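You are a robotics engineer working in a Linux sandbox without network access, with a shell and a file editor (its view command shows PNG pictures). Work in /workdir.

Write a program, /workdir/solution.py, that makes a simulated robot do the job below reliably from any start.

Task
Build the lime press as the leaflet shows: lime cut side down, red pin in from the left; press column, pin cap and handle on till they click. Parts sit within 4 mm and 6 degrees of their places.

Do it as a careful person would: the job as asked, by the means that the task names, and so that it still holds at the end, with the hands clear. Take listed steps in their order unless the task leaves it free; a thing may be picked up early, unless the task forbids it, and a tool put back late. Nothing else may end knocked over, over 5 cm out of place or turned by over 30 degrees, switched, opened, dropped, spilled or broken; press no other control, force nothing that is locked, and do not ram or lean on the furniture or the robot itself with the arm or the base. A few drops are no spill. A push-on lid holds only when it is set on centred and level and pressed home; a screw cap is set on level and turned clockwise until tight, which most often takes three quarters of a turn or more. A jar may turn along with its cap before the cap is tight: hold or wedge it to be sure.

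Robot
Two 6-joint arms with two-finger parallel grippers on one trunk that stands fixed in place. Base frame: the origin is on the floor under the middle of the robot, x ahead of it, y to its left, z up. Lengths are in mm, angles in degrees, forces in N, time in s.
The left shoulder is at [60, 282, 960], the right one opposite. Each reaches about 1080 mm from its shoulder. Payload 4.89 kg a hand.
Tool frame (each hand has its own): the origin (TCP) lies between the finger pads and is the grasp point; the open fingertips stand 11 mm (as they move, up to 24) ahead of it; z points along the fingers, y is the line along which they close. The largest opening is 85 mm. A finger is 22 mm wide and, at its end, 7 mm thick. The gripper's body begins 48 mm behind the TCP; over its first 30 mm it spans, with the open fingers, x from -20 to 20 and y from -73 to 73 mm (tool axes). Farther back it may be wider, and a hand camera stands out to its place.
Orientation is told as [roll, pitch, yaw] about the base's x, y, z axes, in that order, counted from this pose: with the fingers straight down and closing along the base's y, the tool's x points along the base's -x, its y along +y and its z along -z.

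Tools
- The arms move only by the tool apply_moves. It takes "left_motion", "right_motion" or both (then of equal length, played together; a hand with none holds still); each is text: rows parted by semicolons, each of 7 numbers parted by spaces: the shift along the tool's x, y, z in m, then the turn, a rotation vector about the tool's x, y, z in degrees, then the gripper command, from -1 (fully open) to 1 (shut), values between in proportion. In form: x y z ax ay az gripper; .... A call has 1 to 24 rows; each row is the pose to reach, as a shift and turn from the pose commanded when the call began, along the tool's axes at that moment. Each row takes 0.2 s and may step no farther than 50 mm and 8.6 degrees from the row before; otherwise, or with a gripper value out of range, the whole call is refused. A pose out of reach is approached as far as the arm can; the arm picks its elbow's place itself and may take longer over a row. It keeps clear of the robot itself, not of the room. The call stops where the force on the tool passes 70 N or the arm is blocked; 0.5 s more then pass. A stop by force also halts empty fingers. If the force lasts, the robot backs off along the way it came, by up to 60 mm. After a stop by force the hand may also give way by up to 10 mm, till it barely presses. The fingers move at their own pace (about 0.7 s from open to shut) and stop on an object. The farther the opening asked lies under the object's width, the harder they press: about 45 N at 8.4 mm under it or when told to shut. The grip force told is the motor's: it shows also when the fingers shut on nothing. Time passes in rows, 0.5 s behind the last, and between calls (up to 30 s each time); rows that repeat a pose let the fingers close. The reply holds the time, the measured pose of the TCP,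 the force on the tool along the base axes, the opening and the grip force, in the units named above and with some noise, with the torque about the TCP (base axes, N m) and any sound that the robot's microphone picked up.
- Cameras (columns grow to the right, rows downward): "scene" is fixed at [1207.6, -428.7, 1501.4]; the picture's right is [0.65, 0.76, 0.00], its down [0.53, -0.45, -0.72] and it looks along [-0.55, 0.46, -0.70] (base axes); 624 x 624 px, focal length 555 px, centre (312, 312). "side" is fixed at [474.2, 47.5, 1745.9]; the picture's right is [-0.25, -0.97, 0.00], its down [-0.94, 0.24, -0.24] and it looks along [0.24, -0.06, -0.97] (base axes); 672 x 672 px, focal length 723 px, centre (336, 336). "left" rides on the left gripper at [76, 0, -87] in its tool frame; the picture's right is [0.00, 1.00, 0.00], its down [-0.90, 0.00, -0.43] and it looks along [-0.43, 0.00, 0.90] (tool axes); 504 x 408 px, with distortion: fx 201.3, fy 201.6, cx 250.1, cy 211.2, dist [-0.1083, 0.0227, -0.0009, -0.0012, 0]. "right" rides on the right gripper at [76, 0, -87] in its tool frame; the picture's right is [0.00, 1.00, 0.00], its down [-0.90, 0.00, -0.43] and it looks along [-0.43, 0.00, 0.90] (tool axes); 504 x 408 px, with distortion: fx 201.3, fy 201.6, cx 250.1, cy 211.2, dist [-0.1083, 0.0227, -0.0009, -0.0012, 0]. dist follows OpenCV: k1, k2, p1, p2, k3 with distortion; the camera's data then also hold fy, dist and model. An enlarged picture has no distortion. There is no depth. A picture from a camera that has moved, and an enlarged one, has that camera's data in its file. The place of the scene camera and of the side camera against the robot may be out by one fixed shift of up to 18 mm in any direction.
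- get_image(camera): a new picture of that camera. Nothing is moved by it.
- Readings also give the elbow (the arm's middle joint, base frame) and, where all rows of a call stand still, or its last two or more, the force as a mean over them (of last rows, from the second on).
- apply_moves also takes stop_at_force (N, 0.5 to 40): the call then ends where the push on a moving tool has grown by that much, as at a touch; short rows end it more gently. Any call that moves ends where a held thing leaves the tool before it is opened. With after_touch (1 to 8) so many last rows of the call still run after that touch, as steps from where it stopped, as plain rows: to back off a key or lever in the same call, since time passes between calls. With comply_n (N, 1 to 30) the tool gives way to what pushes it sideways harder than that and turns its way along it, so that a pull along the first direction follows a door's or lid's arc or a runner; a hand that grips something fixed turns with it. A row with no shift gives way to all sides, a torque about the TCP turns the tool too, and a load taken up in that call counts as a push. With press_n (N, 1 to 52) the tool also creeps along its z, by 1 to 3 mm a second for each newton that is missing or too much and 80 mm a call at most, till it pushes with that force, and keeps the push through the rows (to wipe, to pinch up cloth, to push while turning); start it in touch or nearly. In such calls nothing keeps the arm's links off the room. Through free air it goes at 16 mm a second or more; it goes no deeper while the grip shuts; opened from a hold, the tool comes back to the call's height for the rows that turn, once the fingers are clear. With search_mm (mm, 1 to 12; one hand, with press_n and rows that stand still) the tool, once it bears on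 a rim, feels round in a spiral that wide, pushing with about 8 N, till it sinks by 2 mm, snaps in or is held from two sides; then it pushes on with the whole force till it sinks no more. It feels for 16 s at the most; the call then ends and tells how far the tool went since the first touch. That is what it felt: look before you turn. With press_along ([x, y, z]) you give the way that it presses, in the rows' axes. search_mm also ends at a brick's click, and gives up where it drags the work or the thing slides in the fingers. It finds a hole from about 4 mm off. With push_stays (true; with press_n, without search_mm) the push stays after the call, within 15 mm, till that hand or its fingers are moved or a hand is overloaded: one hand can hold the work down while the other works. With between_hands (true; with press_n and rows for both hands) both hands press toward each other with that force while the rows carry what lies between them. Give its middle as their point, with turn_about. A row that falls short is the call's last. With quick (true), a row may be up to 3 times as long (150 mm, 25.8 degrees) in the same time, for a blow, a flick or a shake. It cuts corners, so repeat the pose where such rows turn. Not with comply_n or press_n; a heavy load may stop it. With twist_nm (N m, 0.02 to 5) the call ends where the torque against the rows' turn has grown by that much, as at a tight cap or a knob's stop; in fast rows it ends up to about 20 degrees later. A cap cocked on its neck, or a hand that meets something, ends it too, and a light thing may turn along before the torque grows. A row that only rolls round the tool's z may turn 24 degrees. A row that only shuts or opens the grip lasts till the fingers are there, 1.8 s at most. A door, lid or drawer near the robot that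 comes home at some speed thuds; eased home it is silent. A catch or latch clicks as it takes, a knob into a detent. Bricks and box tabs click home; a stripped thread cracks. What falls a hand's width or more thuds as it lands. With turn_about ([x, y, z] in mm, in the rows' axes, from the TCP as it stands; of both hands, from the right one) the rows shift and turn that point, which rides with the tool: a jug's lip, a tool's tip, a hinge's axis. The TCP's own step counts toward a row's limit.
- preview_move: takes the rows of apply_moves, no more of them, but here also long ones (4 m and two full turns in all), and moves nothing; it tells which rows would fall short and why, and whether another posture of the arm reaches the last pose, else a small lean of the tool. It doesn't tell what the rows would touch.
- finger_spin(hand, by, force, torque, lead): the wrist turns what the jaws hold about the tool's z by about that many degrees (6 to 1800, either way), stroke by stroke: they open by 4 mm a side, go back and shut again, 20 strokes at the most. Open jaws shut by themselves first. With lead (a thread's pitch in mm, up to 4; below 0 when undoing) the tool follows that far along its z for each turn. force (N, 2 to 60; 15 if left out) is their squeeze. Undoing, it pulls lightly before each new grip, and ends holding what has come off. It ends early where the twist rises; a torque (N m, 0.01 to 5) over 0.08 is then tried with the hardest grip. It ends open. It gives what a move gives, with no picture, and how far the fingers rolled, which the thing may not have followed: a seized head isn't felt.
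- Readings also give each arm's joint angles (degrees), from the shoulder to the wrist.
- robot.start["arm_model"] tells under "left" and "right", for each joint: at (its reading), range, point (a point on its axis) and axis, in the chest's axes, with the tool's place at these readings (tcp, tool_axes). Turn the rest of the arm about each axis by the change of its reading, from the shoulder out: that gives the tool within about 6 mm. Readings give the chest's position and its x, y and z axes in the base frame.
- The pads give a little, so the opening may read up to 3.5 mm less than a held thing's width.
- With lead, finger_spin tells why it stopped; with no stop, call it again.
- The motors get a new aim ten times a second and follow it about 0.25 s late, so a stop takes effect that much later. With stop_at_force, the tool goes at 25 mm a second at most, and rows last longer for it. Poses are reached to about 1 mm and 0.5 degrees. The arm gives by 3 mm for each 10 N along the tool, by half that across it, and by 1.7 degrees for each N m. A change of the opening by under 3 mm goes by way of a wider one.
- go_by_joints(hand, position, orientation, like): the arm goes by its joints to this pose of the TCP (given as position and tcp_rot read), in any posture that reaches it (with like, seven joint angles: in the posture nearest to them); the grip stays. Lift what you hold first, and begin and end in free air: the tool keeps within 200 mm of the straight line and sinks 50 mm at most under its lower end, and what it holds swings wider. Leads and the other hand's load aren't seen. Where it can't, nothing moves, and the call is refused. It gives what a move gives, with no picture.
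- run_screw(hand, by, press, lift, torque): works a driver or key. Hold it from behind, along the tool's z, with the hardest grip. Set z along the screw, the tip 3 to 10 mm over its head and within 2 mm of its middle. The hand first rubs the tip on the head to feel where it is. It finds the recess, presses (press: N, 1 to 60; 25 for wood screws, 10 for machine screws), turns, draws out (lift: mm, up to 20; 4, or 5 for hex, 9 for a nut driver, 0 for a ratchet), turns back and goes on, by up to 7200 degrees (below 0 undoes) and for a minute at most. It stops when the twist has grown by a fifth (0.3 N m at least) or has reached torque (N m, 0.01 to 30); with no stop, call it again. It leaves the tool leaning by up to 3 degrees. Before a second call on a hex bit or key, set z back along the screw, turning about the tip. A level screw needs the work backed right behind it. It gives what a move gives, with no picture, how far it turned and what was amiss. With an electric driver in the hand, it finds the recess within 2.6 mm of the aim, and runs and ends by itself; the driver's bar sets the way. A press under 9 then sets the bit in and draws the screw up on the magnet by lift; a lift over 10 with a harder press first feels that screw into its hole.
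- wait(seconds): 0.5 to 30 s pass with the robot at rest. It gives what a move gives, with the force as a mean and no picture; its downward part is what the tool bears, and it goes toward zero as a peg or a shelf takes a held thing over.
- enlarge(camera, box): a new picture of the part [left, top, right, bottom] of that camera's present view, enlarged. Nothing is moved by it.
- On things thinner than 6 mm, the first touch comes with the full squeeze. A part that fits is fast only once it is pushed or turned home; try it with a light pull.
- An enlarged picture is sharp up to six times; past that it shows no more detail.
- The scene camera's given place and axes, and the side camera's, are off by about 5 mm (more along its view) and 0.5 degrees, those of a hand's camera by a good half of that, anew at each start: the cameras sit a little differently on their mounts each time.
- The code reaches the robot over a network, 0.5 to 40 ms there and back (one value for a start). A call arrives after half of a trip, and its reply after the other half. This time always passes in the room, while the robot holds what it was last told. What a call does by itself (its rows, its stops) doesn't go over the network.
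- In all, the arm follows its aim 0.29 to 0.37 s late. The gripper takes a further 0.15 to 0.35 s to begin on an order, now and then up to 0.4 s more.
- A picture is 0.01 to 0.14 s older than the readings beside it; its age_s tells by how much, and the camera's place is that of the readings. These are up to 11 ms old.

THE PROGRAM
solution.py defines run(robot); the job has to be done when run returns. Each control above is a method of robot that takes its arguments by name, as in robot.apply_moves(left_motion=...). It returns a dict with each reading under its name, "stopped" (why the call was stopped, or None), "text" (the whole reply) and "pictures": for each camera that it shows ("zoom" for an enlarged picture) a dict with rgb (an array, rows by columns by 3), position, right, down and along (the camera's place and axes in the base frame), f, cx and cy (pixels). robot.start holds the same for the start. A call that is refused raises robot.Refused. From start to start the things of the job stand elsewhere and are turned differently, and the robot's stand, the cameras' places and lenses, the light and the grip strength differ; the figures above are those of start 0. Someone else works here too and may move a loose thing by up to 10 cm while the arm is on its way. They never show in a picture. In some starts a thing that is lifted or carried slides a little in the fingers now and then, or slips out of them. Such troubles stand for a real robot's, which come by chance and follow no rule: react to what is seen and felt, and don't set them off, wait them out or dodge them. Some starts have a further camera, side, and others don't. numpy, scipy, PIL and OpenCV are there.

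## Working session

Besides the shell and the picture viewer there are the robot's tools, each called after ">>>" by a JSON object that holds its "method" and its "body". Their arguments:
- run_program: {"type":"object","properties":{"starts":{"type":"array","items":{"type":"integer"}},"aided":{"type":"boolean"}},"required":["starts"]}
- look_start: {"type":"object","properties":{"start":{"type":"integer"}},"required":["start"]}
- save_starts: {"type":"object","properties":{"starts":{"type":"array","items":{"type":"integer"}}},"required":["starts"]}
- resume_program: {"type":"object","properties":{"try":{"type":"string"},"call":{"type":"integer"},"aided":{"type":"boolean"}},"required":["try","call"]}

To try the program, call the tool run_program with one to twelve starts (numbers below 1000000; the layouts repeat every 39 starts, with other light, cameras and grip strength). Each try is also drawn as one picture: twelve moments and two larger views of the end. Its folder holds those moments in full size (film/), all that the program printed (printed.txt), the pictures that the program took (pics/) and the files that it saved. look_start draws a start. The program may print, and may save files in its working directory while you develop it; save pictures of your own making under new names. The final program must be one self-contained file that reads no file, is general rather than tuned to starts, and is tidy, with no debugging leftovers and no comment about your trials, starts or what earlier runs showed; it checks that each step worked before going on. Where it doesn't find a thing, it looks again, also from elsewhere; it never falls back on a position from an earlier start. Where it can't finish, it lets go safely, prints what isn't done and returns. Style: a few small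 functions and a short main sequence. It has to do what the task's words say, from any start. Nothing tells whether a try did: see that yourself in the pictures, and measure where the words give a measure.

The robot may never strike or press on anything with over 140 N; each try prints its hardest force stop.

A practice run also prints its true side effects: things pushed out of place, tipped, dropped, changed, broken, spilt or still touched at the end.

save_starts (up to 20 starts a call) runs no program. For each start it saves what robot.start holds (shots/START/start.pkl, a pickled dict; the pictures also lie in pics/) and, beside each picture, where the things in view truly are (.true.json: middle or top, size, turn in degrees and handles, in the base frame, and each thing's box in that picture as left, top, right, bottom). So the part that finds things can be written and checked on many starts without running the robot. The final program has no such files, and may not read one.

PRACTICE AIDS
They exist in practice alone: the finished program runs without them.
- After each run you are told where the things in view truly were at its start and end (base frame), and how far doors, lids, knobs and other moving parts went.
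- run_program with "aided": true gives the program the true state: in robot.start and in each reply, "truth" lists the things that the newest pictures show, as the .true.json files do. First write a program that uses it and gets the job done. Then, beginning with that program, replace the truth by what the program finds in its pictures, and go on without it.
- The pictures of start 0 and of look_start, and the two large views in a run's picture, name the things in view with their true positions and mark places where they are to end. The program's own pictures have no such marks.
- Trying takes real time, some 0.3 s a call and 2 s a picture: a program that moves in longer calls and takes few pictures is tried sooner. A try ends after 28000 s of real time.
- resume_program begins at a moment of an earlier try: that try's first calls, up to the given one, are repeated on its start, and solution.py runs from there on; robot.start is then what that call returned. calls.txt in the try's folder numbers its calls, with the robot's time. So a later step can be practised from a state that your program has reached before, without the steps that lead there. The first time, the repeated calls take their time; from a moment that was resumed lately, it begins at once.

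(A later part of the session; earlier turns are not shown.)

View /workdir/v/a.png

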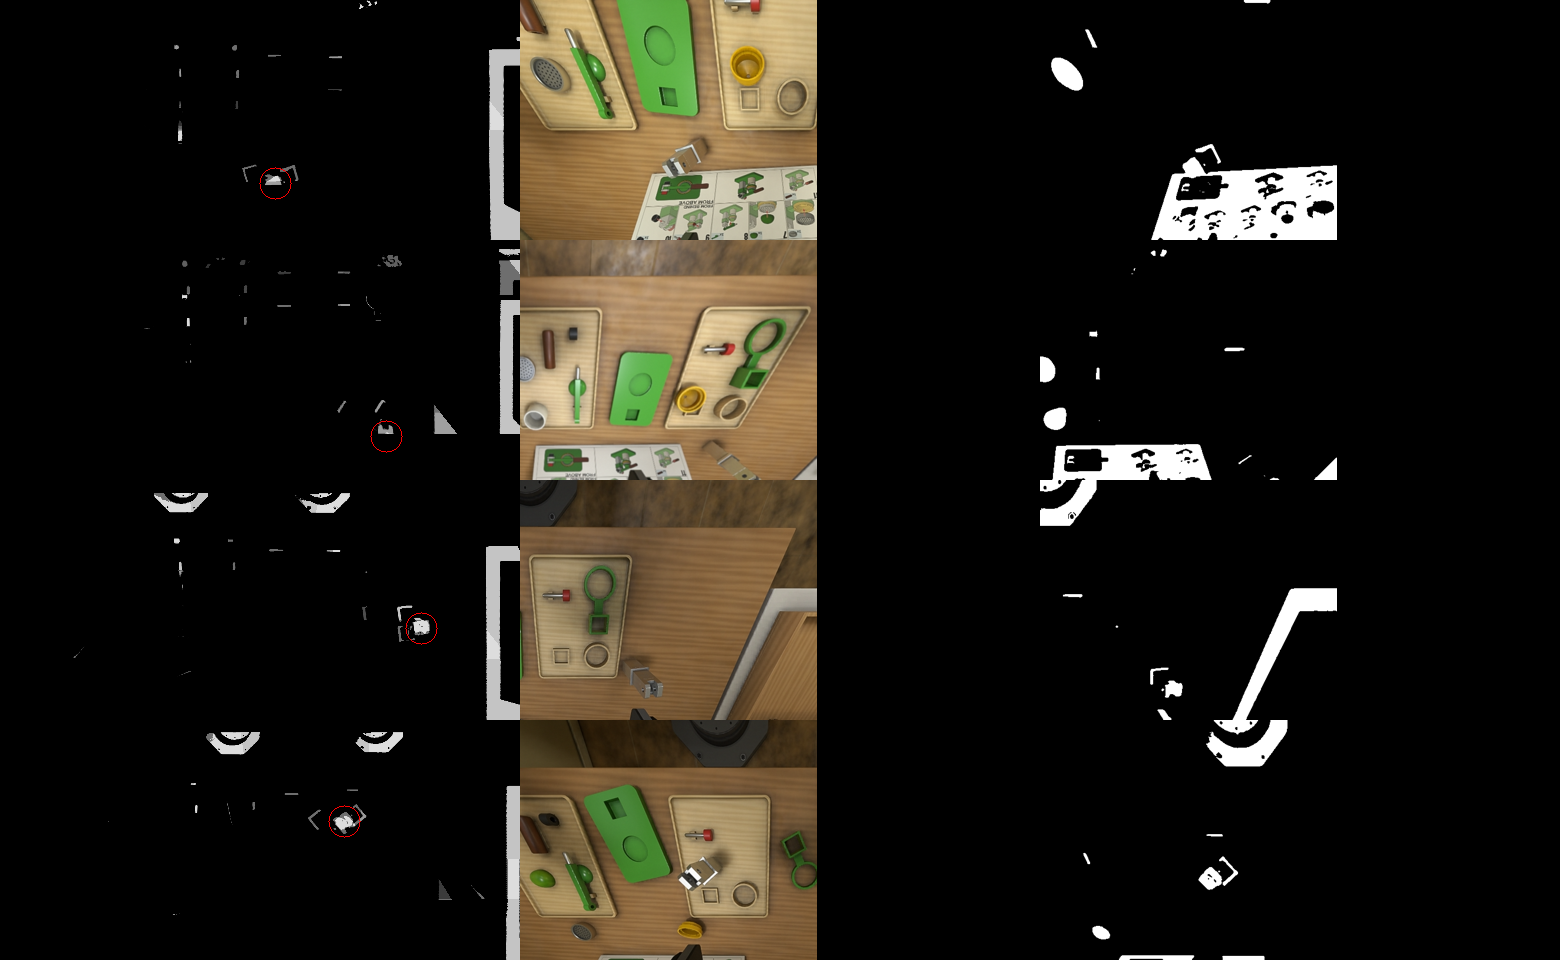

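```bash
cd /workdir && ls runs/025_start38 runs/025_start38/film; cut -c1-230 runs/025_start38/printed.txt | head -150
```

```text
runs/025_start38:
calls.txt
cap.pkl
column.pkl
end.pkl
film
film.png
last.pkl
lever.pkl
lime.pkl
log.pkl
pics
pin.pkl
prelever.pkl
printed.txt
solution.py

runs/025_start38/film:
00_0s.png
01_19s.png
02_44s.png
03_62s.png
04_96s.png
05_119s.png
06_151s.png
07_179s.png
08_210s.png
09_248s.png
10_311s.png
11_360s.png
  see column [ 0.8  -0.04 -0.77 -0.    0.   -0.09] 0.47
at l t 12.4 [708.9, 338.3, 851.4] [-0.1, -0.1, -83.1] F [0.1, -0.3, 0.0] T [0.06, 0.0, -0.02] gap 46.5 0.1  []
  held vs plan [ 0.   -0.04 -0.17  0.1  -0.1   0.01]
shut l t 13.9 [708.8, 338.2, 851.5] [-0.1, -0.1, -83.1] F [-0.4, 0.5, 0.2] T [-0.02, -0.01, -0.01] gap 30.1 28.4  []
lift l t 15.4 [708.6, 339.1, 901.4] [-0.1, -0.1, -83.1] F [-0.3, -0.4, -3.6] T [-0.01, 0.0, -0.03] gap 30.1 28.6  []
  see column [ 0.59  0.11  0.08 -0.07 -0.13 -0.98] 0.27
  held column tool-frame change [ 0.56  0.93 -0.37  0.38 -0.12  0.48] 0.50
  target base [ 0.24  0.38 -0.42  0.08  0.18 -0.4 ] 0.59
  settled 3 [0.05 0.1  0.01]
  off pre [-0.48  0.1  13.99  0.1   0.2   0.13]
feel l t 28.4 [711.9, 15.8, 858.4] [0.2, 0.0, -94.8] F [0.6, -0.6, -2.5] T [0.05, 0.0, -0.01] gap 30.1 28.3 stopped in row 4 (left hand): the force on the tool changed by as much as was asked; the c []
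  off  [ 0.53 -0.06  0.69 -0.1  -0.1   0.13]
press20 1.7s l t 30.1 [711.5, 16.3, 857.1] [0.3, -0.1, -94.8] F [-6.0, 3.6, 18.3] T [-0.05, 0.17, -0.05] gap 30.1 28.9  ['heard: snap']
  off  [ 0.29  0.2  -0.11 -0.2  -0.2   0.13]
press3 1.7s l t 31.8 [711.5, 16.3, 857.1] [0.3, -0.2, -94.8] F [-0.9, 0.2, 0.4] T [-0.05, -0.04, 0.03] gap 30.1 29.2  []
  see base [ 0.1   0.3   0.06  0.    0.   -0.26] 0.59
  TRUE press base [657.0, 21.0, 749.0] -95.0 0 [740.0, 758.0]
  TRUE press column [712.0, 16.0, 818.0] -95.0 0 [746.0, 891.0]
SAVED column 40.9
  see beaker [-0.32  0.04 -0.01 -0.   -0.    0.66] 0.53
at r t 51.5 [667.9, -354.3, 785.2] [0.3, -12.1, -59.1] F [-0.1, 0.7, 0.0] T [0.02, 0.03, 0.02] gap 65.2 0.2  []
  held vs plan [ 0.19 -0.33  0.8  -0.06  0.3  -0.3 ]
shut r t 53.9 [667.8, -354.3, 785.4] [0.3, -12.1, -59.1] F [0.8, -0.2, 0.1] T [-0.02, 0.02, 0.03] gap 49.7 28.9  []
lift r t 55.3 [667.7, -353.9, 835.3] [0.3, -12.1, -59.1] F [0.2, 0.0, 0.8] T [-0.05, 0.03, -0.02] gap 49.7 27.8  []
  see beaker [-0.01 -0.7  -1.09 -0.02 -0.21 -1.11] 0.65
  held beaker tool-frame change [-0.21 -0.64  1.11  0.08 -0.13  1.04] 0.69
  target base [-0.36 -0.54  0.49 -0.09  0.21  0.39] 0.40
  settled 2 [-0.33 -0.09  0.42]
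  off pre [ 0.32  0.16  8.58  0.04 -0.08 -0.04]
feel r t 65.3 [637.6, 23.7, 801.3] [-0.3, -11.8, -65.5] F [-0.6, -0.8, -1.4] T [-0.08, 0.02, -0.01] gap 49.7 29.0 stopped in row 3 (right hand): the force on the tool changed by as much as was asked; the  []
  off  [ 0.06 -0.25  2.78 -0.06  0.09  0.02]
press4 17.7s r t 83.0 [636.5, 22.4, 798.2] [0.1, -11.0, -64.5] F [3.7, 0.6, 1.7] T [-0.02, -0.12, -0.02] gap 49.0 28.5  ['the right tool went since the first touch: [-1.3, -1.0, -1.0]']
  off  [-0.91 -0.96 -0.34  0.82  0.18  1.1 ]
  see bracket [ 0.24  0.3  -0.57 -0.   -0.    0.04] 0.55
at l t 101.4 [607.6, 248.8, 778.4] [0.0, -0.2, 0.0] F [0.0, 0.3, -0.2] T [0.02, -0.01, 0.0] gap 55.1 0.1  []
  held vs plan [0.02 0.   1.03 0.   0.2  0.04]
shut l t 103.8 [607.6, 248.8, 778.6] [0.0, -0.2, 0.0] F [0.0, -0.1, 0.0] T [0.03, -0.07, 0.02] gap 39.1 29.3  []
lift l t 105.2 [607.5, 249.1, 829.9] [0.0, -0.2, 0.0] F [0.8, -0.6, -1.6] T [-0.01, -0.05, -0.02] gap 39.1 28.5  []
  see bracket [ 0.28  0.29 -0.   -0.07 -0.04 -0.36] 0.66
  held bracket tool-frame change [-0.09  0.84  0.06  0.07 -0.34  0.32] 0.56
  target column [ 0.3  -0.31 -0.84 -0.22  0.01  0.03] 0.58
  settled 1 [-0.14 -0.03 -1.13]
  off pre [-0.03 -0.28 73.13 -0.22 -0.13 -0.25]
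feel l t 118.8 [712.3, 15.9, 855.2] [-0.2, 0.2, -5.6] F [-0.7, 0.1, 2.0] T [0.07, -0.07, 0.03] gap 39.1 28.1 stopped in row 19 (left hand): the force on the tool changed by as much as was asked; the  []
  off  [-0.24  0.52  1.03 -0.12 -0.13 -0.25]
  see bracket [-0.09 -0.7  -0.04 -0.09 -0.37 -0.  ] 0.57
  see funnel [ 1.    0.51 -0.25 -0.    0.   -0.47] 0.74
at l t 135.0 [508.4, -16.2, 781.4] [0.0, -0.4, -0.5] F [-0.1, -0.1, 0.9] T [-0.02, -0.01, 0.0] gap 73.2 0.1  []
  held vs plan [-0.7   0.   -0.65  0.    0.4   0.03]
shut l t 137.1 [508.4, -16.2, 781.4] [0.0, -0.4, -0.5] F [-0.1, 0.2, 0.3] T [0.01, 0.02, 0.01] gap 58.1 28.7  []
lift l t 138.6 [508.2, -14.6, 832.0] [0.0, -0.4, -0.5] F [-0.3, 0.1, -1.2] T [-0.01, -0.02, -0.03] gap 58.1 28.9  []
  see funnel [ 0.22  0.17 -0.22 -0.36  0.3   0.05] 0.65
  held funnel tool-frame change [-0.79  0.47 -0.2   0.44  0.25 -0.27] 0.68
  target bracket [ 0.36  0.31 -0.54  0.03  0.05  0.11] 0.53
  settled 0 [ 0.12 -0.31  0.49]
  off pre [-0.16  0.2  15.51 -0.01  0.11  0.  ]
feel l t 147.5 [637.8, 24.1, 852.5] [0.1, -0.8, -5.8] F [0.3, 0.9, 1.5] T [-0.03, -0.04, -0.02] gap 58.1 28.8 stopped in row 5 (left hand): the force on the tool changed by as much as was asked; the c []
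  off  [ 0.14  0.72  1.12 -0.01  0.11  0.  ]
  see funnel [-0.46  0.08 -0.13  0.36  0.03  0.  ] 0.75
  see strainer [-0.09 -0.47  0.19 -0.   -0.   -2.14] 0.75
at r t 166.6 [581.8, -332.0, 769.0] [-0.2, -0.3, -2.4] F [-0.2, 0.2, 0.3] T [0.01, -0.02, -0.01] gap 65.5 0.0  []
  held vs plan [-0.02  0.    0.29  0.2   0.3   0.27]
shut r t 168.7 [582.0, -332.0, 769.3] [-0.3, -0.1, -2.4] F [-0.1, -0.2, -0.3] T [0.0, -0.01, 0.01] gap 50.9 29.0  []
lift r t 170.2 [582.4, -332.3, 820.2] [-0.3, -0.1, -2.4] F [0.1, 0.3, -0.8] T [0.0, 0.04, 0.02] gap 50.9 28.4  []
  see strainer [ 0.14 -0.85 -1.13  0.02  0.01 -0.1 ] 0.65
  held strainer tool-frame change [-0.2  -0.36  1.18 -0.05 -0.13 -0.04] 0.74
  target funnel [-0.48 -1.12 -0.16  0.05 -0.04 -0.05] 0.77
  settled 2 [-0.2   0.25  0.06]
  off pre [ 0.23 -0.17  9.94  0.09  0.03 -0.  ]
feel r t 179.9 [637.8, 22.9, 865.2] [-0.1, -0.5, -5.7] F [0.5, -0.2, 1.3] T [-0.01, -0.04, -0.03] gap 50.9 28.5  []
  off  [ 1.07 -0.82 -0.56  0.09 -0.17 -0.1 ]
  see strainer [-0.37 -0.23  0.38  0.01 -0.64  0.  ] 0.81
  see lime [-0.65 -0.22  0.32  0.   -0.   -0.85] 0.78
at r t 191.0 [460.2, -136.4, 768.5] [0.1, -0.2, -0.8] F [-0.9, -0.9, -0.2] T [0.02, 0.01, 0.01] gap 55.7 0.1  []
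  held vs plan [ 0.05  0.    0.02 -0.1   0.2  -0.05]
shut r t 193.2 [460.2, -136.4, 768.6] [-0.3, 0.2, -0.8] F [-0.6, 0.0, -0.2] T [0.02, 0.02, 0.0] gap 39.7 7.2  []
lift r t 194.7 [459.7, -136.3, 819.5] [-0.3, 0.2, -0.8] F [0.0, -0.8, -0.5] T [0.02, -0.02, 0.0] gap 39.7 6.7  []
  see lime [ 1.27 -0.44 -2.04 -0.06 -0.3   0.16] 0.80
  held lime tool-frame change [-1.26 -0.63  2.17  0.2  -1.41 -0.23] 0.84
  target strainer [-0.13 -0.11 -0.12 -0.01 -0.02 -0.06] 0.71
  settled 4 [-0.15  0.68  0.43]
  off pre [ 0.35 -0.62  7.57  0.04 -0.03 -0.01]
feel r t 206.5 [635.6, 22.2, 875.0] [0.5, 0.2, -5.4] F [0.8, 0.6, 0.4] T [-0.02, -0.02, 0.0] gap 39.7 7.3  []
  off  [-0.3  -0.59 -1.22  0.04 -0.03 -0.01]
  see lime [-1.08  0.09  2.95 -0.   -0.   -0.  ] 0.80
SAVED lime 209.7
  see lever [-0.61 -0.48 -0.88 -0.   -0.    0.1 ] 0.65
at r t 221.3 [665.0, -125.0, 781.4] [-0.4, 0.0, 0.1] F [0.0, -0.6, 0.0] T [0.01, 0.0, 0.01] gap 28.4 0.1  []
  held vs plan [ 0.39  0.    0.21  0.4   0.   -0.  ]
shut r t 222.8 [665.0, -125.0, 781.4] [-0.4, 0.0, 0.1] F [-0.7, 0.0, -0.6] T [0.01, 0.0, 0.04] gap 11.7 28.9  []
lift r t 224.3 [664.7, -123.8, 831.6] [-0.4, 0.0, 0.1] F [0.5, -0.5, -0.6] T [0.01, -0.05, -0.01] gap 11.7 28.8  []
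  see lever [ 0.29 -0.54 -1.38 -0.5  -0.48 -0.06] 0.62
  held lever tool-frame change [-0.07 -0.86  1.82 -0.13 -1.13 -0.04] 0.57
  target column [-1.01 -0.84 -0.42  0.04  0.08  0.62] 0.49
  settled 3 [-0.29  0.16 -0.48]
  off pre [ 0.26  0.05 24.63  0.33 -0.2   0.15]
SAVED prelever 235.2
feel r t 236.5 [670.8, 20.4, 919.8] [-0.3, 1.1, -5.0] F [-1.2, -0.3, 0.6] T [0.02, -0.09, 0.0] gap 11.7 27.9 stopped in row 3 (right hand): the force on the tool changed by as much as was asked; the  []
  off  [ 0.67  0.52 22.    0.33 -0.3   0.05]
press4 2.3s r t 238.8 [670.0, 19.7, 907.0] [-0.3, 1.2, -4.9] F [0.0, 0.3, -0.6] T [-0.01, -0.03, 0.01] gap 11.7 29.2  []
  off  [-0.04 -0.15  9.13  0.33 -0.2   0.15]
  TRUE press lever [655.0, 21.0, 885.0] -95.0 89 [869.0, 900.0]
  TRUE key lime half [636.0, 22.0, 857.0] 71.0 1 [846.0, 869.0]
  see lever [-0.17  0.35  0.42 -0.35  0.4   0.09] 0.56
  see lever [-0.02  0.18  0.06 -0.17 -1.81 -0.03] 0.52
[ -0.06   0.02 142.19   0.17  -2.01   0.12]
  TRUE press lever [655.0, 21.0, 873.0] -95.0 92 [857.0, 889.0]
  TRUE key lime half [638.0, 22.0, 857.0] 70.0 1 [846.0, 869.0]
  TRUE press column [712.0, 16.0, 818.0] -95.0 0 [746.0, 891.0]
SAVED lever 249.4
  see pin [ 0.61  0.59 -0.61  0.    0.    0.09] 0.68
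at l t 261.8 [553.0, 199.6, 772.3] [0.4, -28.1, -90.0] F [0.4, 0.3, -0.7] T [0.02, 0.01, -0.01] gap 33.9 0.1  []
  held vs plan [ 0.   -0.86  0.33  0.1   0.35 -0.1 ]
shut l t 263.3 [553.0, 199.6, 772.3] [0.4, -28.1, -90.0] F [1.2, -1.0, 0.1] T [0.01, 0.0, -0.03] gap 22.0 28.6  []
lift l t 264.8 [553.3, 199.6, 822.9] [0.4, -28.1, -90.0] F [0.7, 0.4, 0.4] T [-0.01, -0.01, -0.04] gap 22.0 28.8  []
  see pin [ 0.63 -0.66 -0.16  1.08 -0.02 -0.82] 0.81
  held pin tool-frame change [-10.63   0.16  11.62  -0.11  15.06  -0.15] 0.54
  target column [ 0.78  0.63  0.47 -0.03 -0.16  0.19] 0.45
  settled 4 [-0.18  0.48 -0.44]
  off pre [ 0.38 46.53  0.47 -0.01  0.09  0.05]
feel l t 278.2 [716.5, 71.8, 895.5] [0.2, -43.5, -95.0] F [-0.2, 4.0, 3.9] T [-0.1, 0.01, 0.02] gap 22.0 29.1  []
  off  [-0.43 -0.97  1.5  -0.21  0.09  0.05]
  TRUE pivot pin [713.0, 32.0, 894.0] -97.0 64 [872.0, 916.0]
  TRUE press lever [655.0, 21.0, 873.0] -95.0 91 [857.0, 889.0]
  TRUE press column [712.0, 16.0, 818.0] -95.0 0 [746.0, 891.0]
SAVED pin 278.2
  see cap [ 0.31 -1.42 -0.35 -0.    0.   -1.84] 0.76
at r t 292.3 [523.7, -152.9, 773.4] [0.2, -28.2, 90.5] F [-0.4, 0.2, 0.0] T [0.01, -0.01, -0.02] gap 34.2 0.1  []
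  held vs plan [ 0.    0.5  -0.56 -0.2  -0.18 -0.43]
shut r t 293.8 [523.7, -152.9, 773.4] [0.2, -28.2, 90.5] F [-0.2, -0.7, -0.4] T [-0.01, 0.01, -0.01] gap 21.6 28.9  []
lift r t 295.2 [523.5, -151.5, 822.4] [0.0, -28.2, 90.5] F [0.1, 0.3, 0.6] T [0.03, -0.04, 0.04] gap 21.6 28.6  []
  see cap [ 0.38  0.33 -0.69 -1.11  0.01  0.45] 0.77
  held cap tool-frame change [-1.67 -0.01  1.37  0.21  2.53  0.19] 0.64
  target column [-0.69  0.26 -0.13  0.03 -0.02 -0.01] 0.48
  settled 1 [-0.17  0.63 -0.18]
  off pre [  0.26 -17.71   0.03  -0.33  -0.1   -0.11]
feel r t 305.2 [707.5, -25.7, 896.1] [0.3, -30.2, 85.6] F [-0.2, -0.6, -0.8] T [-0.09, 0.0, 0.01] gap 21.6 28.9 stopped in row 5 (right hand): the force on the tool changed by as much as was asked; the  []
  off  [-0.92 -0.28  0.41 -0.43 -0.1  -0.11]
  TRUE pin cap [709.0, -7.0, 879.0] 148.0 91 [868.0, 890.0]
  TRUE pivot pin [713.0, 32.0, 894.0] -97.0 62 [872.0, 917.0]
L l t 305.2 [716.2, 71.5, 895.1] [0.2, -43.3, -95.0] F [-0.1, -0.6, 0.3] T [0.0, 0.0, 0.01] gap 22.0 29.2 stopped in row 5 (right hand): the force on the tool changed by as much as was asked; the  []
press20 3.0s r t 308.2 [708.0, -22.1, 897.9] [0.4, -29.6, 85.6] F [-4.8, -15.8, 2.7] T [-0.27, 0.07, 0.06] gap 21.6 29.4  []
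L l t 308.2 [716.4, 72.3, 896.6] [0.3, -43.4, -95.1] F [-0.5, 3.3, 2.7] T [-0.1, 0.04, 0.0] gap 22.0 28.7  []
  TRUE pin cap [709.0, -4.0, 881.0] -138.0 89 [869.0, 892.0]
  TRUE pivot pin [713.0, 33.0, 896.0] -97.0 62 [874.0, 919.0]
  TRUE press column [712.0, 18.0, 819.0] -95.0 1 [746.0, 892.0]
  TRUE press base [657.0, 21.0, 750.0] -95.0 1 [740.0, 760.0]
press2 2.9s r t 311.1 [707.8, -25.1, 896.3] [0.3, -30.3, 85.6] F [-0.4, -0.3, -0.2] T [-0.03, -0.01, 0.01] gap 21.6 28.5  []
  TRUE pin cap [708.0, -128.0, 756.0] -85.0 90 [744.0, 768.0]
  TRUE pivot pin [713.0, 32.0, 894.0] -97.0 62 [872.0, 917.0]
```

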